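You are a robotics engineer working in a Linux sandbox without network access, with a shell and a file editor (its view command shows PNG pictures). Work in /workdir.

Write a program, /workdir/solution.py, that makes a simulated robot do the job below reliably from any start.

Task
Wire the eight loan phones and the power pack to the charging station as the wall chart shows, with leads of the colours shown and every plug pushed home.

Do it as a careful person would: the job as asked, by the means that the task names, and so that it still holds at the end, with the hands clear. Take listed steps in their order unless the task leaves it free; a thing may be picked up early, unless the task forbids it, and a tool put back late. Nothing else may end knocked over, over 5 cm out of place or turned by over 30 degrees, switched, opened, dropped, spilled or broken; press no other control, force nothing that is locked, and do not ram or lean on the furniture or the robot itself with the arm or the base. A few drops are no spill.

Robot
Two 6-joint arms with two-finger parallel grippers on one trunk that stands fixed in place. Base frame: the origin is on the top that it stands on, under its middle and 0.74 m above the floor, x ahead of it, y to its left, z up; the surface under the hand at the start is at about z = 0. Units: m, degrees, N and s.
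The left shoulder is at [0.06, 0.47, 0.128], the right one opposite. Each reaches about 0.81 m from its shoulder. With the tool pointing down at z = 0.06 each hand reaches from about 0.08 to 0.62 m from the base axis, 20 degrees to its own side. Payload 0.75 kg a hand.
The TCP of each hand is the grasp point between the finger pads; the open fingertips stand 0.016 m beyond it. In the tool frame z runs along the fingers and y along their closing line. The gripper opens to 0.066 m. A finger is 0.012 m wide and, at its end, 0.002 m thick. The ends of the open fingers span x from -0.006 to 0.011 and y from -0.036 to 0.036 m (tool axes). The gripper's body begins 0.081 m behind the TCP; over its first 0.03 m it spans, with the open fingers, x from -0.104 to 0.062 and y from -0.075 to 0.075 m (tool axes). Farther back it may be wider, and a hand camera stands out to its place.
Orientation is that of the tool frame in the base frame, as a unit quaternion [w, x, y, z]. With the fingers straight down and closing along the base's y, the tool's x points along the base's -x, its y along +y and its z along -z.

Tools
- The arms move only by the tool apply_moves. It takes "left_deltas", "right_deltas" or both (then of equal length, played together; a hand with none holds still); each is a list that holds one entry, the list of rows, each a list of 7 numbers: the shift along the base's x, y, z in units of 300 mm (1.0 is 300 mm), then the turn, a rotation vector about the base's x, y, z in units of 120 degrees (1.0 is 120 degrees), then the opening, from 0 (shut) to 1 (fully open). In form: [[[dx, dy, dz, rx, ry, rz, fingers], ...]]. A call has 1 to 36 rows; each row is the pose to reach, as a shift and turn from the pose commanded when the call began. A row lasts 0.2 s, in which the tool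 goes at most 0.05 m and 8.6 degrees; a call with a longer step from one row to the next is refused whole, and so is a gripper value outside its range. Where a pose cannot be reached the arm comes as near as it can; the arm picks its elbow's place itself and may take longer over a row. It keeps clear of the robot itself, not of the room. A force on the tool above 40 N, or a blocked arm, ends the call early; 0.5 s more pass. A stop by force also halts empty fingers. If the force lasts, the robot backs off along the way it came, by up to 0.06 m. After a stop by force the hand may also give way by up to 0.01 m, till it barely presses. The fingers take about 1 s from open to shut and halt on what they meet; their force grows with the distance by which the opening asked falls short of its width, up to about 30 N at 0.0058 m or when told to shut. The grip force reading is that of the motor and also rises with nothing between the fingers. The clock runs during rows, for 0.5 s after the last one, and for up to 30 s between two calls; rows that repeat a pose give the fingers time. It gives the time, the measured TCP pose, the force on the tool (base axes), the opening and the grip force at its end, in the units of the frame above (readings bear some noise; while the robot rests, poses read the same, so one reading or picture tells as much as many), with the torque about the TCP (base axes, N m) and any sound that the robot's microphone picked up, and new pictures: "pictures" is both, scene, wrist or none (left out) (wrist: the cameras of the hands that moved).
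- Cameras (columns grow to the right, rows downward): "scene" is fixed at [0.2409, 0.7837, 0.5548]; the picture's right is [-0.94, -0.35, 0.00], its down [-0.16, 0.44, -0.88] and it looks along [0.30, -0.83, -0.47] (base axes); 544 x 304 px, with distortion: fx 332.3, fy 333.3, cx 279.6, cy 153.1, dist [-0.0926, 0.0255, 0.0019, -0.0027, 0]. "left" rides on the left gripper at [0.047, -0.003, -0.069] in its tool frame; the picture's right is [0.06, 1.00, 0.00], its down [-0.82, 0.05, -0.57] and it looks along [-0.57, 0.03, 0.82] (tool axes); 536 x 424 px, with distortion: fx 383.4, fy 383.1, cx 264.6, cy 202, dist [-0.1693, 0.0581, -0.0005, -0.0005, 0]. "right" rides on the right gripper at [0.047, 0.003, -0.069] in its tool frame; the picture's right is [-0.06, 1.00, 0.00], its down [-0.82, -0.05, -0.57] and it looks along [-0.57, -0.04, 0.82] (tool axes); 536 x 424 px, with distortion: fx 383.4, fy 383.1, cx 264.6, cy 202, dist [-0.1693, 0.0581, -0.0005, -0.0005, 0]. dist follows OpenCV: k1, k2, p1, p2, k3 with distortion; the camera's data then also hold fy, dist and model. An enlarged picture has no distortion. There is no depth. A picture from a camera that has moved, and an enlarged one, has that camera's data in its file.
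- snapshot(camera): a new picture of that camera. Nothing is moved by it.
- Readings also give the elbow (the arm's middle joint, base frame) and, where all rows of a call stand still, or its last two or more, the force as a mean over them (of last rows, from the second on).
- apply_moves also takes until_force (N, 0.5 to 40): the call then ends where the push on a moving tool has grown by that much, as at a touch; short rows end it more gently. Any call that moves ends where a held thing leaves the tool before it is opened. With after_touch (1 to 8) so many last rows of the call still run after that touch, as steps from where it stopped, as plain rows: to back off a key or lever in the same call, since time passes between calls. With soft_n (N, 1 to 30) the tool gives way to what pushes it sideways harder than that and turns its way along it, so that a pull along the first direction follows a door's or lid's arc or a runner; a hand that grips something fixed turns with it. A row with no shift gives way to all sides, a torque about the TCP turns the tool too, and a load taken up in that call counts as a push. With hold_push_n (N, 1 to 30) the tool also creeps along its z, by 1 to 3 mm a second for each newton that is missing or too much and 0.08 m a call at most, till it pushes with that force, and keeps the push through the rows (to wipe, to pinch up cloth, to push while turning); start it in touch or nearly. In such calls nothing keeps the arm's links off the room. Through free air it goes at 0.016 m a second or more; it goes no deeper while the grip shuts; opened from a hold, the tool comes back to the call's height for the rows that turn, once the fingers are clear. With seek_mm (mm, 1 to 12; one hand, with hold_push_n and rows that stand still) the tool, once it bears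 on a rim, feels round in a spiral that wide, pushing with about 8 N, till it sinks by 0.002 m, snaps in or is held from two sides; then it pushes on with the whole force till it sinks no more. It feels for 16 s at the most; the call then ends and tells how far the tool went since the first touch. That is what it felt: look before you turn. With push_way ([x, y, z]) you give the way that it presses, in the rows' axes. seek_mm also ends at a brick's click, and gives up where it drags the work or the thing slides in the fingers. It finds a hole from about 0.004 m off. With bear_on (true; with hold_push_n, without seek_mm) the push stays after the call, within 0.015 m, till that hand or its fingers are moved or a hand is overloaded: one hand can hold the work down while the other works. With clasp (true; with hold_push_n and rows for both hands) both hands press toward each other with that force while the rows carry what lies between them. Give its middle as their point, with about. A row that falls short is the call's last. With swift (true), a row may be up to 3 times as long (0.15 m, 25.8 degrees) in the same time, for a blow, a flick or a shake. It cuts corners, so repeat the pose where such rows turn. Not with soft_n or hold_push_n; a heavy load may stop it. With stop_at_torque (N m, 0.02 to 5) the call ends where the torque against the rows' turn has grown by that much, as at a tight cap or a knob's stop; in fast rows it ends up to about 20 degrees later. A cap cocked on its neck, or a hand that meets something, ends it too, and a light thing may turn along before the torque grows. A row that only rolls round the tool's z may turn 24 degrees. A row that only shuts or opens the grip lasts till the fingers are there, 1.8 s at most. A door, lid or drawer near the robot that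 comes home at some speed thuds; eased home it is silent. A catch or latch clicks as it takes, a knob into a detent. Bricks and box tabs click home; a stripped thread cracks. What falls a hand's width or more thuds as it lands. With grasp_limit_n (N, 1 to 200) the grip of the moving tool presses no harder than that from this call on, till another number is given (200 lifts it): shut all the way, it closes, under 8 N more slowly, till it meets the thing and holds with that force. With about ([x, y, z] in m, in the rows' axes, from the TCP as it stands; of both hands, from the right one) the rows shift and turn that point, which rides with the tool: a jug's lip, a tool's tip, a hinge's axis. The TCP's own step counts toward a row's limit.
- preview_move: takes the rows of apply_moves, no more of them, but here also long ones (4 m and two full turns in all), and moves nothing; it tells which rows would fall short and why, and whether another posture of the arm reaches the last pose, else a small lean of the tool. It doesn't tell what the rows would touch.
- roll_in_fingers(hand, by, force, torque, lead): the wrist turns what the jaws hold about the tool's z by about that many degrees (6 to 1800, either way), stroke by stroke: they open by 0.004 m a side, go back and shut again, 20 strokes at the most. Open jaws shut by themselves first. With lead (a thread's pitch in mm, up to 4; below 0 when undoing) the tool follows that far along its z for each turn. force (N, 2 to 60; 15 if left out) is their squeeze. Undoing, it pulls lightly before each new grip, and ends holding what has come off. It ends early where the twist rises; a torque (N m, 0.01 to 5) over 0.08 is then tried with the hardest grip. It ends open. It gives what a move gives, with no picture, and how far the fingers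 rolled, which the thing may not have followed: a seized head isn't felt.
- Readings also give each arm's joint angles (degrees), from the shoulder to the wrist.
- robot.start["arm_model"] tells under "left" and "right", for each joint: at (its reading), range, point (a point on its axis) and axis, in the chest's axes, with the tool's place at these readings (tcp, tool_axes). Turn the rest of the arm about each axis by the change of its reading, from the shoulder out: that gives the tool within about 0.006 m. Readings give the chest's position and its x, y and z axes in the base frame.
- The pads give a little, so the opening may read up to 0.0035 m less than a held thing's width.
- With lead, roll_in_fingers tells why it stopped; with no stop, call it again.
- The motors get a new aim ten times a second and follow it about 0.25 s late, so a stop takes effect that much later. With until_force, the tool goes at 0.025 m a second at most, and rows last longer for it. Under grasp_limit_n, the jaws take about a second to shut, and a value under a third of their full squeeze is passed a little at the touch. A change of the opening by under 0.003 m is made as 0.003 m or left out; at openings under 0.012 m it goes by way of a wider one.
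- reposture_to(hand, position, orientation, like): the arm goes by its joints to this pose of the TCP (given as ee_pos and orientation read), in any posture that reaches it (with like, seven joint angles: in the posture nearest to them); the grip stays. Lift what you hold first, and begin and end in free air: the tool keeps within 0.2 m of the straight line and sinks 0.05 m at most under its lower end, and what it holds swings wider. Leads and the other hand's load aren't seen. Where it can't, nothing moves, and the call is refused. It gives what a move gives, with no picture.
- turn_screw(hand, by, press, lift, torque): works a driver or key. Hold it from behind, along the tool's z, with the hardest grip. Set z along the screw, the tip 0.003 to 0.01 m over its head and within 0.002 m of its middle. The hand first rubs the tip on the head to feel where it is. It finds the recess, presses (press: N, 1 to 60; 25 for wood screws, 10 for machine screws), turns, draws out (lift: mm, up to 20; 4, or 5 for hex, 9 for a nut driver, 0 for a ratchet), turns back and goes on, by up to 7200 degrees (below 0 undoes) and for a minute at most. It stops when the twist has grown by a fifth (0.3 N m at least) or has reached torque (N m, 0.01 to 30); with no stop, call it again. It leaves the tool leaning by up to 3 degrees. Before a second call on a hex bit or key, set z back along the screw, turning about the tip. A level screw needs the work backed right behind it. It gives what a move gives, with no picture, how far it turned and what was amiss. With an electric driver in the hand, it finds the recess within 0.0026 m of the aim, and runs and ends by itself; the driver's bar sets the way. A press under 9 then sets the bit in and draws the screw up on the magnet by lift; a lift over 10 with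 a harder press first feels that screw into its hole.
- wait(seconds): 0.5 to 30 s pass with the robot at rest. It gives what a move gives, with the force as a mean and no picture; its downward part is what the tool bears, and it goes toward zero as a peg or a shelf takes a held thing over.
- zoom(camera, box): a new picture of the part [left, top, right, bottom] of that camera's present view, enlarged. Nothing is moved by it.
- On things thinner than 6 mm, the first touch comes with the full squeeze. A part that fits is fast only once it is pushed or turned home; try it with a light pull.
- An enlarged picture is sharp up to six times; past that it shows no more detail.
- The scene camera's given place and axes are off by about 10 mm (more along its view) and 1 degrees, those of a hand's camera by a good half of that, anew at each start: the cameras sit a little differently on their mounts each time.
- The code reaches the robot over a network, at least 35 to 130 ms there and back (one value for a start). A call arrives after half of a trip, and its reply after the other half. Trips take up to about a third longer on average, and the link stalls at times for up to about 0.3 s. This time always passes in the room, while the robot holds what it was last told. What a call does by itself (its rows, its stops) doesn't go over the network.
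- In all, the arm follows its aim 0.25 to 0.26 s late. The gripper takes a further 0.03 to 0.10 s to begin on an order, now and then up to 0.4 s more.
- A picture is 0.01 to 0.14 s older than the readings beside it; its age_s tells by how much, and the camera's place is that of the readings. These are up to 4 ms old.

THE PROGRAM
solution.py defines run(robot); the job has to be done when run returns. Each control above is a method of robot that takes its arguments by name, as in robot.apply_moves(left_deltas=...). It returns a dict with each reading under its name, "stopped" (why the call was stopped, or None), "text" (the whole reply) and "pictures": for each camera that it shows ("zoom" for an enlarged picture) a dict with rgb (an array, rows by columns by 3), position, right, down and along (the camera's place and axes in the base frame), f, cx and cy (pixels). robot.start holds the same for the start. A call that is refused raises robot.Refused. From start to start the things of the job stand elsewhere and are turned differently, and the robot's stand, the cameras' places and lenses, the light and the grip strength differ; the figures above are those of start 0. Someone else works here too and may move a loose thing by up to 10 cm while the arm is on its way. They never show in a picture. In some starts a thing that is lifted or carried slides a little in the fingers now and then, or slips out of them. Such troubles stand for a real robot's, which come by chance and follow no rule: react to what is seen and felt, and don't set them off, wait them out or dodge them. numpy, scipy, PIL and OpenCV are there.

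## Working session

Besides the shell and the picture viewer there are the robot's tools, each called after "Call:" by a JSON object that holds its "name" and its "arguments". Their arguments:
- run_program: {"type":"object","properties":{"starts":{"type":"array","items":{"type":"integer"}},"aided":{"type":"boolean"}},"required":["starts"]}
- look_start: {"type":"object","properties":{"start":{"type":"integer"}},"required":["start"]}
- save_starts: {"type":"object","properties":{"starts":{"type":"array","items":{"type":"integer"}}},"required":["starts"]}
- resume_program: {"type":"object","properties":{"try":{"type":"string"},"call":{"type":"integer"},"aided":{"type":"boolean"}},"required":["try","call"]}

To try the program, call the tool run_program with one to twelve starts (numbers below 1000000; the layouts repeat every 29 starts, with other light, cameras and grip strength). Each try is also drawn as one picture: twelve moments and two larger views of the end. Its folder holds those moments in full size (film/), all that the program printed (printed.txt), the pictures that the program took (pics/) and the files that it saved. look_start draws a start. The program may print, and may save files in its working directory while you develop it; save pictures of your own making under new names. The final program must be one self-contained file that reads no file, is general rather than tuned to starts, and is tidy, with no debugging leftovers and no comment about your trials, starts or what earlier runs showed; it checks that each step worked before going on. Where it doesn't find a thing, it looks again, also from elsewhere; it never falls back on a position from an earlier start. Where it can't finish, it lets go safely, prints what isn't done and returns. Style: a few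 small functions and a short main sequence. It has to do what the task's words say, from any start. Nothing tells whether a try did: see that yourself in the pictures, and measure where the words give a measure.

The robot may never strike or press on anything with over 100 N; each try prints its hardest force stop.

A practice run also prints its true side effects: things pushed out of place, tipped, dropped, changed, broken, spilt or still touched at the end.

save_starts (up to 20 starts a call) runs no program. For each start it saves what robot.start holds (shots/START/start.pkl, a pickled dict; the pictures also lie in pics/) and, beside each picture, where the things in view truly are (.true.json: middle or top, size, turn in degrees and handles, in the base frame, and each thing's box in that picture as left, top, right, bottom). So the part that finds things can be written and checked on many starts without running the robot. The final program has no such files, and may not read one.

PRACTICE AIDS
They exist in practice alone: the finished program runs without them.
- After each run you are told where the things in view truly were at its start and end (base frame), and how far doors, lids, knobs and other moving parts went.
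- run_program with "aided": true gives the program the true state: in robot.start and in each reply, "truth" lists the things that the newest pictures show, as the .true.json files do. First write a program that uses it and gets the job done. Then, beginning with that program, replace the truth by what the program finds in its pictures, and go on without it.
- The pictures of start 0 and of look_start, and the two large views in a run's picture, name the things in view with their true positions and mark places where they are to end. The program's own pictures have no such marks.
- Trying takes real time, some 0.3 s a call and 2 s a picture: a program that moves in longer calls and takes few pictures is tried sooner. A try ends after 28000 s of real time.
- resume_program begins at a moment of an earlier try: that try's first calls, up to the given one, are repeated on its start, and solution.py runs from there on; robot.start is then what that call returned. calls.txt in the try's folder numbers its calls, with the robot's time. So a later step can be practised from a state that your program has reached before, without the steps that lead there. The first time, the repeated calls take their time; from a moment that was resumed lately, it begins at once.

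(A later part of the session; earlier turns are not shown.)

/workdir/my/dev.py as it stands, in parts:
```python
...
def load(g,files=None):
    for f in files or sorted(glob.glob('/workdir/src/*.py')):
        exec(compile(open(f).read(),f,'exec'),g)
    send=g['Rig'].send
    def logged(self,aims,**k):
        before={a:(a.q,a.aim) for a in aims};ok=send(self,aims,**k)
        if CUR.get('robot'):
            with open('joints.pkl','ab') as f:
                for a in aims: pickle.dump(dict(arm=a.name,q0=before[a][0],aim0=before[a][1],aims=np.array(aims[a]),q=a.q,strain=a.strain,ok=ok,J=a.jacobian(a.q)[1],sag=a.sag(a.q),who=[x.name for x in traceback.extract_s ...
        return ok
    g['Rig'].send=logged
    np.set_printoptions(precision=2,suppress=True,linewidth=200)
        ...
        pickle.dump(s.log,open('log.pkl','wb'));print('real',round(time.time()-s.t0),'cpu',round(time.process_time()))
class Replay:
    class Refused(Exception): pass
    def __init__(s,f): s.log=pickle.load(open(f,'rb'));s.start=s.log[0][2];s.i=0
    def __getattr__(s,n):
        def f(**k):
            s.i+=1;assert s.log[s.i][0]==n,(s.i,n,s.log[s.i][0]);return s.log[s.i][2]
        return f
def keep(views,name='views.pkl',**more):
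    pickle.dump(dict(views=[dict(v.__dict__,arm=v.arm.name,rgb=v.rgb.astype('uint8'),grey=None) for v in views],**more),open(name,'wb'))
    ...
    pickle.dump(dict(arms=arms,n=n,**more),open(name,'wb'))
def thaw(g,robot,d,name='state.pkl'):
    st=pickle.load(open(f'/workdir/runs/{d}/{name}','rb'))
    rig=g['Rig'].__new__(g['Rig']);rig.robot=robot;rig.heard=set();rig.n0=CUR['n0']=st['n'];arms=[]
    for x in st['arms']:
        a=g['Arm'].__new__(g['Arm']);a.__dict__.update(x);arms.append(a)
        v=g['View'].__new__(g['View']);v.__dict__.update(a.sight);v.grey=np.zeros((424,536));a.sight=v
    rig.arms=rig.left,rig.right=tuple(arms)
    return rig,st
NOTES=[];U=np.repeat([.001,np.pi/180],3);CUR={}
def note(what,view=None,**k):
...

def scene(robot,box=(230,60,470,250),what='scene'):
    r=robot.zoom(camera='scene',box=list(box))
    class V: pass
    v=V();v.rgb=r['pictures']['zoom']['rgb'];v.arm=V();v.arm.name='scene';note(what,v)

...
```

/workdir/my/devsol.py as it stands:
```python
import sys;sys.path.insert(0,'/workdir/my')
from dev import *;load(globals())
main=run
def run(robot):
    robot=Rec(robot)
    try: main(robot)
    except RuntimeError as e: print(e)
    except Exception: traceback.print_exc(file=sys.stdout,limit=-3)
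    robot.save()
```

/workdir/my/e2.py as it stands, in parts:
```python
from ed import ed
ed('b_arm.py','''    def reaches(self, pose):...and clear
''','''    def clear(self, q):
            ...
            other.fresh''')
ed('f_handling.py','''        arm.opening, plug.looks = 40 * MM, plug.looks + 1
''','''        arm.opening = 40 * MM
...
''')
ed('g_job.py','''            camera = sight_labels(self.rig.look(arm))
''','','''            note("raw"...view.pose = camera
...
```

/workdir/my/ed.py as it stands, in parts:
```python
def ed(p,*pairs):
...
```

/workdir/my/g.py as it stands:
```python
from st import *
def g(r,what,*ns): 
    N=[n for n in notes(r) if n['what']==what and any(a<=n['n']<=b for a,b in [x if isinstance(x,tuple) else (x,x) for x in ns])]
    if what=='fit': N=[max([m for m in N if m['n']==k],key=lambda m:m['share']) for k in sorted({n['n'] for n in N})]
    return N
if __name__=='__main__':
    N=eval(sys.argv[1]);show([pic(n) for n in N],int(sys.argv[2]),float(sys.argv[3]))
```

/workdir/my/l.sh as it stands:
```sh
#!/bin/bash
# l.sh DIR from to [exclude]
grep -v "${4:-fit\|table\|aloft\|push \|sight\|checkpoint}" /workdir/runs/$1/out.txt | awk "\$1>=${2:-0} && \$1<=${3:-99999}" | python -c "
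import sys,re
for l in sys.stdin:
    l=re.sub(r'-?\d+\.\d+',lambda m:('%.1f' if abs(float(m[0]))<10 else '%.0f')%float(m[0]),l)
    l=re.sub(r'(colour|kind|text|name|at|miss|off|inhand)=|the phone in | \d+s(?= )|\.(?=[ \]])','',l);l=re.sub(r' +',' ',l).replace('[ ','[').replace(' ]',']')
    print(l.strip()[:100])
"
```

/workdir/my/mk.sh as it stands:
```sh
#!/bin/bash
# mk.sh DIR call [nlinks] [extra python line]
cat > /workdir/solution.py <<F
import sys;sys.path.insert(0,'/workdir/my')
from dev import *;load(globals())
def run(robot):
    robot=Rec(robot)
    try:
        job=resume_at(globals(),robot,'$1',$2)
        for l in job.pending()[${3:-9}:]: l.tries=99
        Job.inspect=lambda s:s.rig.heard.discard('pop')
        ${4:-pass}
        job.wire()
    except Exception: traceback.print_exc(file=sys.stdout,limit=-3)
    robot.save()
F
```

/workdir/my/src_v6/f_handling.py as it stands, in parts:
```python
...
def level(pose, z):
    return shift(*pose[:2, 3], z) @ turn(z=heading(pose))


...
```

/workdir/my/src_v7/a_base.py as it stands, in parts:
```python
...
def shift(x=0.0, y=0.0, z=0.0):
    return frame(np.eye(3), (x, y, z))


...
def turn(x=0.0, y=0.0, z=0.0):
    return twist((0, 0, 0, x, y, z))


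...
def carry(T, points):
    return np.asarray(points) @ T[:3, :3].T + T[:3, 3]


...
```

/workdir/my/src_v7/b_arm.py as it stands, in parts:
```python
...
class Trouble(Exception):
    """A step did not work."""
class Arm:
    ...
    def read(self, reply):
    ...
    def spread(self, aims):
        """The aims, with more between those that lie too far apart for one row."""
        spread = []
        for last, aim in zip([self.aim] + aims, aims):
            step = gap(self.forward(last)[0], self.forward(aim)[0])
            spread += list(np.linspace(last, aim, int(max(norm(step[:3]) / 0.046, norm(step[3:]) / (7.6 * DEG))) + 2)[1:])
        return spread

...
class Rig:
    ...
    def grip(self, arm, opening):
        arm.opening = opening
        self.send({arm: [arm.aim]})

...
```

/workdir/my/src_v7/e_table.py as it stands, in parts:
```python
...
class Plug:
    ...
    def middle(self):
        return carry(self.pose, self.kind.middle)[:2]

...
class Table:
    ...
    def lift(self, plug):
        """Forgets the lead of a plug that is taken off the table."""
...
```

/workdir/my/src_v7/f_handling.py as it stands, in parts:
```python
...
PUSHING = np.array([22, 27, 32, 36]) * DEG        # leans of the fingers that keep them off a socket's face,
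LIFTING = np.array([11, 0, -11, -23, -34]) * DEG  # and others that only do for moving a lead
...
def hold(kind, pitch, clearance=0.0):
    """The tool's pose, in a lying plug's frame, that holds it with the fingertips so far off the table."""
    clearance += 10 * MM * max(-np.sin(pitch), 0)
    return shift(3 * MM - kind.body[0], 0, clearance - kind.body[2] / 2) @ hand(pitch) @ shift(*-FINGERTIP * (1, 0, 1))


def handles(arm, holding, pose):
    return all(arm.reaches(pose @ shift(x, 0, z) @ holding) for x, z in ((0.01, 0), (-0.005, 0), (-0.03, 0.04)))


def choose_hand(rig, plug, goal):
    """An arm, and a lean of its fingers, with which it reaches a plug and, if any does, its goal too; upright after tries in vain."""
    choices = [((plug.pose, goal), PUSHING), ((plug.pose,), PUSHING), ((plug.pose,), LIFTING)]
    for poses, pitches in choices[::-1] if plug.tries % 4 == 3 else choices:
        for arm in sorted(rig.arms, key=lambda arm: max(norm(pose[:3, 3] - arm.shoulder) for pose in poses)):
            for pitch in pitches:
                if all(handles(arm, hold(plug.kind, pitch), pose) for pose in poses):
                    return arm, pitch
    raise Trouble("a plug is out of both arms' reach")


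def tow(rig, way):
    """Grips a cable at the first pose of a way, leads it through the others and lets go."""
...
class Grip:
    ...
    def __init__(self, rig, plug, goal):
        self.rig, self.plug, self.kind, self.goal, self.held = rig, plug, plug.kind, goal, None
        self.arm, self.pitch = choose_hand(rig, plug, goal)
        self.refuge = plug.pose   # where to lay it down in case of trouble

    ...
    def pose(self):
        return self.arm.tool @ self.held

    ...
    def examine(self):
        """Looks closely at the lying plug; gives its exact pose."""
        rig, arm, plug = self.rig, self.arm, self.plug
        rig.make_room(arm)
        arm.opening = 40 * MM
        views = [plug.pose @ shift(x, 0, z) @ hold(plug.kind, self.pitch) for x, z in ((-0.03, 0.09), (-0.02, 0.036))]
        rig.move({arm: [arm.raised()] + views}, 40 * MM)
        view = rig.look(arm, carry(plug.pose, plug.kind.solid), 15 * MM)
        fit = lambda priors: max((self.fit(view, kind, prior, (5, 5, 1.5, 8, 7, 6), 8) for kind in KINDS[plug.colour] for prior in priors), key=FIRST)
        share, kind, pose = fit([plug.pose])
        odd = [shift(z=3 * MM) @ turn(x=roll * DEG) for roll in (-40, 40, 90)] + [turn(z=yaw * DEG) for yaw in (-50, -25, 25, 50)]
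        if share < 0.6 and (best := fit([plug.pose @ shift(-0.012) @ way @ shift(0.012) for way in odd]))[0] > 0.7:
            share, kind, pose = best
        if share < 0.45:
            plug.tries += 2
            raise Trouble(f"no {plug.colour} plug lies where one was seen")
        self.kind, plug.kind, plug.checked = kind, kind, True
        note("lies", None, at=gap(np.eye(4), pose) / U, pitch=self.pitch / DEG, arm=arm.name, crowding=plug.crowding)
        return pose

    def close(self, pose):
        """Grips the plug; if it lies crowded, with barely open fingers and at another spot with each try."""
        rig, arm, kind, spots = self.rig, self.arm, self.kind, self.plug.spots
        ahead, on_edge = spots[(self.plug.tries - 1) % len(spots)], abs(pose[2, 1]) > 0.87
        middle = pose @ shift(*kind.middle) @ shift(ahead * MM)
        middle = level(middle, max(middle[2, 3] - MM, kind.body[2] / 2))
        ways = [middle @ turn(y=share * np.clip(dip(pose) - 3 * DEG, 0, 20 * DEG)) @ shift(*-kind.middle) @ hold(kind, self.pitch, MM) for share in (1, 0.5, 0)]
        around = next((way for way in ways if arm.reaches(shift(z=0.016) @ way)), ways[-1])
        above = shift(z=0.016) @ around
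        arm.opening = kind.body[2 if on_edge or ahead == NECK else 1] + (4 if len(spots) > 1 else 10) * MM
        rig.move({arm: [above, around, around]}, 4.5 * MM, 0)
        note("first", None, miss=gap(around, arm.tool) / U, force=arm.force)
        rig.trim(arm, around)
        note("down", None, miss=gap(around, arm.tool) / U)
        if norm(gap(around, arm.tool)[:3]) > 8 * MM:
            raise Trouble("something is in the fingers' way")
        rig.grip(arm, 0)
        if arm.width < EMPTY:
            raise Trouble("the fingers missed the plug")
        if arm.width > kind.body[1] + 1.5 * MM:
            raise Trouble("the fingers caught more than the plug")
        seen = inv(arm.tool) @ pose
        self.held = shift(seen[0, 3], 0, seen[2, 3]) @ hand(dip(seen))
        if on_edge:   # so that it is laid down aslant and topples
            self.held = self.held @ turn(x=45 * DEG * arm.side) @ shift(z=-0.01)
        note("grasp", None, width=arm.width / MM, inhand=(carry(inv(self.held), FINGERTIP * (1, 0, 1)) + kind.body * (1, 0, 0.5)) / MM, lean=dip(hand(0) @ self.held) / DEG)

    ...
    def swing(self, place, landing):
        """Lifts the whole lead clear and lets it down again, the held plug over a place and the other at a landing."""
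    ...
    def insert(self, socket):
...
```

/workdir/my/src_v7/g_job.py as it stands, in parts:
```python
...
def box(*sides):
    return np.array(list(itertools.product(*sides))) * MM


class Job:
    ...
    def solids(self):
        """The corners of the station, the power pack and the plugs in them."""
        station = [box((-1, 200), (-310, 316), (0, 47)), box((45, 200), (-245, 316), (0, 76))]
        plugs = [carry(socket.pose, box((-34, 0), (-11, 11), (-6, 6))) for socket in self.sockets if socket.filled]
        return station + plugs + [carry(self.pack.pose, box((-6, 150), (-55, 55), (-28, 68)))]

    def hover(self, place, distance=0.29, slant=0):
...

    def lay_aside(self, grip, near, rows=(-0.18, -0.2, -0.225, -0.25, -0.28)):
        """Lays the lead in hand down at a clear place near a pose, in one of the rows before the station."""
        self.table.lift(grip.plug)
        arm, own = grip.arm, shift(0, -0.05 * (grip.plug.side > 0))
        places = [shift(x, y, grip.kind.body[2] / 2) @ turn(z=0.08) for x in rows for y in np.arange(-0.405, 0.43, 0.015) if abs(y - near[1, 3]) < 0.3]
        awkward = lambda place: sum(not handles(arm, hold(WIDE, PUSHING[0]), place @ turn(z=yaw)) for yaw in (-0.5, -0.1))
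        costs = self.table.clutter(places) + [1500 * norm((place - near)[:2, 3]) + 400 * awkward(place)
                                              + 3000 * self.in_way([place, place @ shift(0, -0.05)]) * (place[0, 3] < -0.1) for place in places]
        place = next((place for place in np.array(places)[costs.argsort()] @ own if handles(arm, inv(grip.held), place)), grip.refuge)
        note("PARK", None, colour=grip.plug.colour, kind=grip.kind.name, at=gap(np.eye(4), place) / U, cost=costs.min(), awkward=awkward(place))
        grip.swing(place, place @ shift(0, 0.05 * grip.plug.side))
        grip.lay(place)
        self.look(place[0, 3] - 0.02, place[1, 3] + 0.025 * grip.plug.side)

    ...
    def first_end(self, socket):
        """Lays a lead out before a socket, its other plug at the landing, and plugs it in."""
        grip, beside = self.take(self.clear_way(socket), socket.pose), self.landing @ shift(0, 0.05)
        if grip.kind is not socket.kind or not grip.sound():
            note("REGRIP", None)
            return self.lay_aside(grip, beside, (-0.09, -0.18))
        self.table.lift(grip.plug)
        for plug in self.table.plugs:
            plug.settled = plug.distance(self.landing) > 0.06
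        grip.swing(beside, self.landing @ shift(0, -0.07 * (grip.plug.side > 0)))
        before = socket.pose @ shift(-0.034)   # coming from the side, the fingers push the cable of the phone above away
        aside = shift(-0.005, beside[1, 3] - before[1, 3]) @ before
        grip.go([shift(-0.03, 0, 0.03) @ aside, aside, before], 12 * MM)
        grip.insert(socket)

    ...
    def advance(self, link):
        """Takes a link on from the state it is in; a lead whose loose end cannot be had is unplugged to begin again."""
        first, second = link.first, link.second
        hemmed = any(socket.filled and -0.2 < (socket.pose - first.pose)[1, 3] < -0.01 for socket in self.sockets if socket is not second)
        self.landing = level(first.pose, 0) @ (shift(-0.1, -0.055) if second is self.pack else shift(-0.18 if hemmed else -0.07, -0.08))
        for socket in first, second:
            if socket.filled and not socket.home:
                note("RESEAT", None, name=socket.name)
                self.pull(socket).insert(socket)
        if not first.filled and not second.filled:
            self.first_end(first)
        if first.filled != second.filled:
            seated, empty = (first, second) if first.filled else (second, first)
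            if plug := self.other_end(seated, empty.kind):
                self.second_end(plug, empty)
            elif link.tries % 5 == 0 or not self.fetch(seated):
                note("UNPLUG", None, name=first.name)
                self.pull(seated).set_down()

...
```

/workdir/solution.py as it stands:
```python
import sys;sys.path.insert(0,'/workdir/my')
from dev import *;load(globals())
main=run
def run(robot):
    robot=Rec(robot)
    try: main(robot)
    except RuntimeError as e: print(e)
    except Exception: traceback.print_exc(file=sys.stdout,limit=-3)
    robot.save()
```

```bash
cd /workdir/my; cat > /tmp/e.py <<'E'
import sys;sys.path.insert(0,'/workdir/my')
from ed import ed
ed('b_arm.py',
'''        """The aims, with more between those that lie too far apart for one row."""
        spread = []
''','''        """The aims, kept within the joints' ranges, with more between those that lie too far apart for one row."""
        spread, aims = [], list(np.clip(aims, self.limits[:, 0] + 2 * DEG, self.limits[:, 1] - 2 * DEG))
''')
ed('f_handling.py',
'''def choose_hand(rig, plug, goal):...    raise Trouble("a plug is out of both arms' reach")
''','''def choose_hand(rig, plug, goal):
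    """An arm, a lean of its fingers and a cant about the pin with which it reaches a plug and, if any does, its goal too."""
    choices = [([goal], PUSHING, 0), ([], PUSHING, 0), ([], LIFTING, 0)][::-1 if plug.tries % 4 == 3 else 1]   # upright after tries in vain
    for goals, pitches, roll in choices + [([], LIFTING[1:], roll * DEG) for roll in (14, -14, 26, -26)]:
        poses = [plug.pose @ turn(x=roll)] + goals
        for arm in sorted(rig.arms, key=lambda arm: max(norm(pose[:3, 3] - arm.shoulder) for pose in poses)):
            for pitch in pitches:
                if all(handles(arm, hold(plug.kind, pitch), pose) for pose in poses):
                    return arm, pitch, shift(z=4 * MM * abs(roll)) @ turn(x=roll)
    plug.tries += 2
    raise Trouble("a plug is out of both arms' reach")
''',
"self.arm, self.pitch = choose_hand","self.arm, self.pitch, self.cant = choose_hand",
"views = [plug.pose @ shift(x, 0, z)","views = [plug.pose @ self.cant @ shift(x, 0, z)",
"        middle = level(middle, max(middle[2, 3] - MM, kind.body[2] / 2))\n","        middle = level(middle, max(middle[2, 3] - MM, kind.body[2] / 2)) @ self.cant\n",
"(4 if len(spots) > 1 else 10) * MM","(4 if len(spots) > 1 else 6 if self.cant[2, 3] else 10) * MM")
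ed('g_job.py',
'''        """The corners of the station, the power pack and the plugs in them."""''','''        """The corners of the station, the power pack, the plugs in them and the foot of the robot's mast."""''',
'''        return station + plugs + [carry(self.pack.pose, box((-6, 150), (-55, 55), (-28, 68)))]
''','''        pack, mast = box((-6, 150), (-55, 55), (-28, 68)), box((-55, 55), (-60, 60), (0, 10))
        return station + plugs + [carry(self.pack.pose, pack), carry(self.rig.left.base, mast)]
''',
'''    def lay_aside(self, grip, near, rows=(-0.18, -0.2, -0.225, -0.25, -0.28)):
        """Lays the lead in hand down at a clear place near a pose, in one of the rows before the station."""
        self.table.lift(grip.plug)
''','''    def lay_aside(self, grip, near, regrip=False):
        """Lays the lead in hand down at a clear place near a pose: out of the way, or where it can be gripped better."""
        self.table.lift(grip.plug)
        rows, bother = ((-0.09, -0.18), 1500) if regrip else ((-0.18, -0.2, -0.225, -0.25, -0.28), 450)
''',
"400 * awkward(place)","bother * awkward(place)",
"self.lay_aside(grip, beside, (-0.09, -0.18))","self.lay_aside(grip, beside, regrip=True)",
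'''        grip.swing(beside, self.landing @ shift(0, -0.07 * (grip.plug.side > 0)))
''','''        short = shift(-0.018, 0.05) if grip.kind is BARREL else shift()   # a round plug rolls on when it has landed
        grip.swing(beside @ short, self.landing @ short @ shift(0, -0.07 * (grip.plug.side > 0)))
''',
"shift(-0.1, -0.055) if second","shift(-0.072, -0.055) if second")
E
python /tmp/e.py; python lint.py; grep "checkpoint" ../runs/045_start26/out.txt | grep DC | head -1; bash mk.sh 045_start22 452
```

```text
attrs? {'random': 154, 'as_matrix': 264, 'Refused': 347, 'as_rotvec': 41, 'start': 342}
unused ['LABEL', 'SOCKET', 'VOLTS']
544 1101s checkpoint link=DC IN call=544
```

Call:
{"name": "resume_program", "arguments": {"try": "045_start22", "call": 452}}

```text
start 22: the program ran to its end; ended at 1219 s after 122 calls; force stops 0; side effects: none; picture: runs/046_start22/film.png
truly, at the start (base frame, m): white lead middle [0.117, 0.304, 0.002]; wide plug middle [0.205, 0.339, 0.004], turned -80.0 degrees; red lead middle [0.11, 0.189, 0.002]; wide plug middle [0.199, 0.221, 0.004], turned -82.0 degrees; white lead middle [0.068, 0.08, 0.003]; wide plug middle [0.162, 0.094, 0.004], turned -94.0 degrees; red lead middle [0.133, 0.049, 0.002]; wide plug middle [0.226, 0.07, 0.004], turned -90.0 degrees; red lead middle [0.129, -0.017, 0.002]; white lead middle [0.133, -0.102, 0.002]; wide plug middle [0.226, -0.082, 0.004], turned -90.0 degrees; white lead middle [0.111, -0.18, 0.002]; wide plug middle [0.203, -0.158, 0.004], turned -89.0 degrees; red lead middle [0.111, -0.249, 0.002]; wide plug middle [0.206, -0.237, 0.004], turned -95.0 degrees; black lead middle [0.056, -0.327, 0.002]
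truly, at the end (base frame, m): white lead middle [0.205, 0.207, 0.022]; wide plug middle [0.256, 0.259, 0.028], turned -88.0 degrees; red lead middle [0.211, 0.005, 0.022]; white lead middle [0.208, 0.138, 0.022]; wide plug middle [0.258, 0.19, 0.028], turned -86.0 degrees; red lead middle [0.21, 0.204, 0.039]; red lead middle [0.214, -0.13, 0.022]; white lead middle [0.222, -0.136, 0.038]; wide plug middle [0.271, -0.217, 0.028], turned -88.0 degrees; white lead middle [0.221, -0.201, 0.024]; narrow plug middle [0.321, -0.216, 0.068], turned -88.0 degrees; red lead middle [0.214, 0.046, 0.037]; black lead middle [0.178, -0.327, 0.012]; round plug middle [0.271, -0.275, 0.028], turned -88.0 degrees; round plug middle [0.263, -0.383, 0.027], turned -88.0 degrees; power pack middle [0.36, -0.38, 0.048], turned -88.0 degrees
real 606 cpu 29
```

```bash
cd /workdir/my; bash l.sh 046_start22 450 600 "table\|fit\|first\|peck\|push\|sight\|check\|top" | cut -c1-130; python g.py "g('046_start22','table',(450,600))[-8:]" 4 0.7; bash mk.sh 045_start26 544
```

```text
472 lies [-123 -295 5.6 -7.8 0.2 -4.6] pitch=0.0 arm=right crowding=6.7
473 down [-0.9 -0.0 1.1 0.0 0.0 0.2]
474 grasp width=9.4 [3 0 1.7] lean=0.1
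474 PARK black barrel [-180 -180 5.0 0 0 4.6] cost=315 awkward=0
477 aloft tilt=0.0 yaw=0.0
489 lies [-271 -255 6.2 -10 -1.6 -13] pitch=22 arm=right crowding=131
490 down [-0.2 0.4 2.9 0.4 -0.2 0.1]
491 grasp width=4.4 [-14 0 1.0] lean=20
491 REGRIP
491 PARK white wide [-90 -270 4.4 0 0 4.6] cost=82 awkward=0
492 aloft tilt=10 yaw=72
495 aloft tilt=0.0 yaw=0.0
507 lies [-93 -271 4.2 0.9 9.5 -11] pitch=22 arm=right crowding=5.6
508 down [0.5 0.8 -1.2 -0.5 0.3 0.3]
509 grasp width=15 [4.1 0 -1.8] lean=25
512 aloft tilt=0.0 yaw=0.0
519 reply heard: snap
519 SEATED port 8
525 landed [11 -25 3.6 0 0 -24] crowding=3.9
527 lies [-62 -309 3.0 0.3 1.3 -26] pitch=22 arm=right crowding=3.9
528 down [-0.3 -0.6 0.0 -0.1 -0.1 0.1]
529 grasp width=11 [3.2 0 1.0] lean=23
534 reply heard: snap
534 SEATED bay 6
542 lies [-163 -176 4.9 3.6 7.4 -14] pitch=22 arm=right crowding=10
543 down [-0.8 -0.9 -0.4 -0.1 0.2 0.3]
544 grasp width=9.2 [3.1 0 -1.3] lean=25
547 aloft tilt=0.0 yaw=0.0
553 reply heard: snap
553 SEATED DC IN
559 landed [39 -4.3 5.0 0 0 -6] crowding=2.7
561 pack [-13 -369 28 0 0 0.4]
563 lies [-34 -321 6.7 2.0 1.3 -5.7] pitch=22 arm=right crowding=2.7
564 down [0.8 -0.0 -0.2 0.1 0.2 0.4]
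565 grasp width=9.2 [3.9 0 -0.7] lean=23
570 reply heard: snap
570 SEATED the power pack
```

View /workdir/my/m.png

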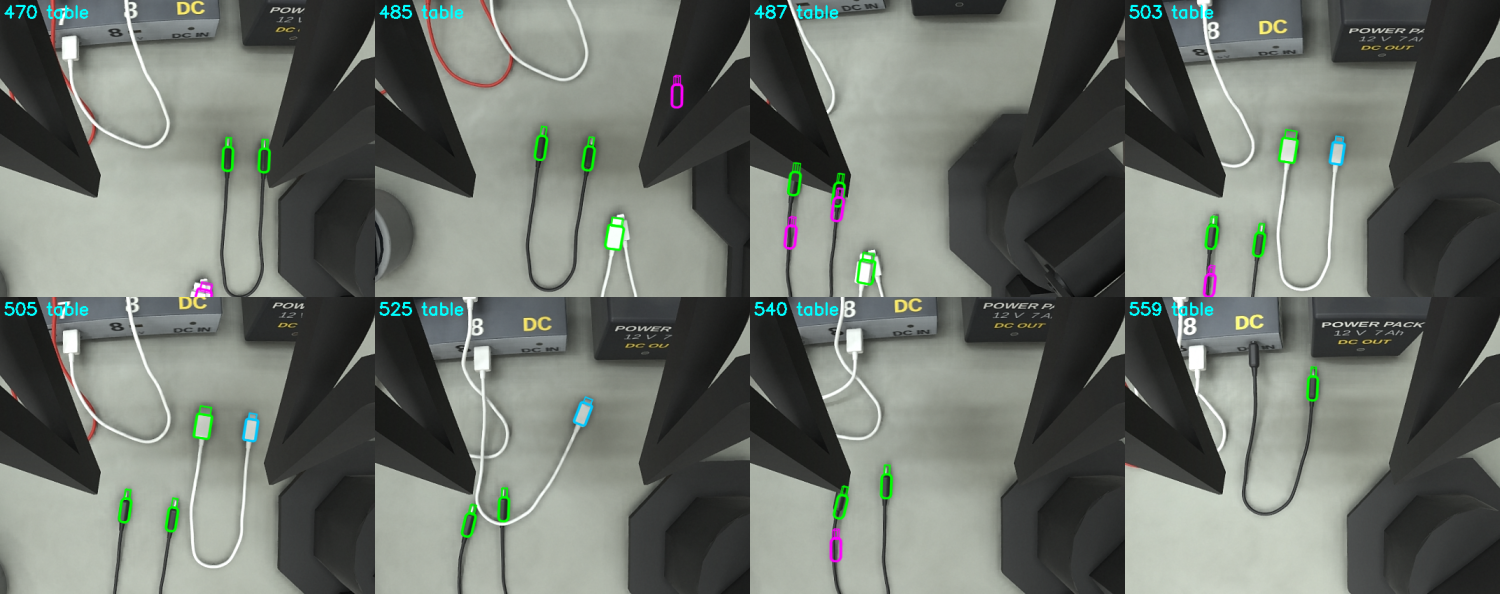

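```bash
cd /workdir/my; cat > builddev.py <<'E'
import glob
dev=open('/workdir/my/dev.py').read()
dev=dev.replace("""    for f in files or sorted(glob.glob('/workdir/src/*.py')):
        exec(compile(open(f).read(),f,'exec'),g)
""","")
dev=dev[:dev.index('def scene(')]
dev=dev[:dev.index('class Replay')]+dev[dev.index('def keep('):dev.index('def thaw(')]+dev[dev.index('NOTES=[]'):]
s=''.join(open(f).read() for f in sorted(glob.glob('/workdir/src/*.py')))
w=open('/workdir/my/devsol.py').read()
w='load(globals())\n'+w[w.index('main=run'):]
open('/workdir/solution.py','w').write(dev+s+w)
E
python builddev.py; cd ..; python -c "import solution"
```

```text
(no output)
```

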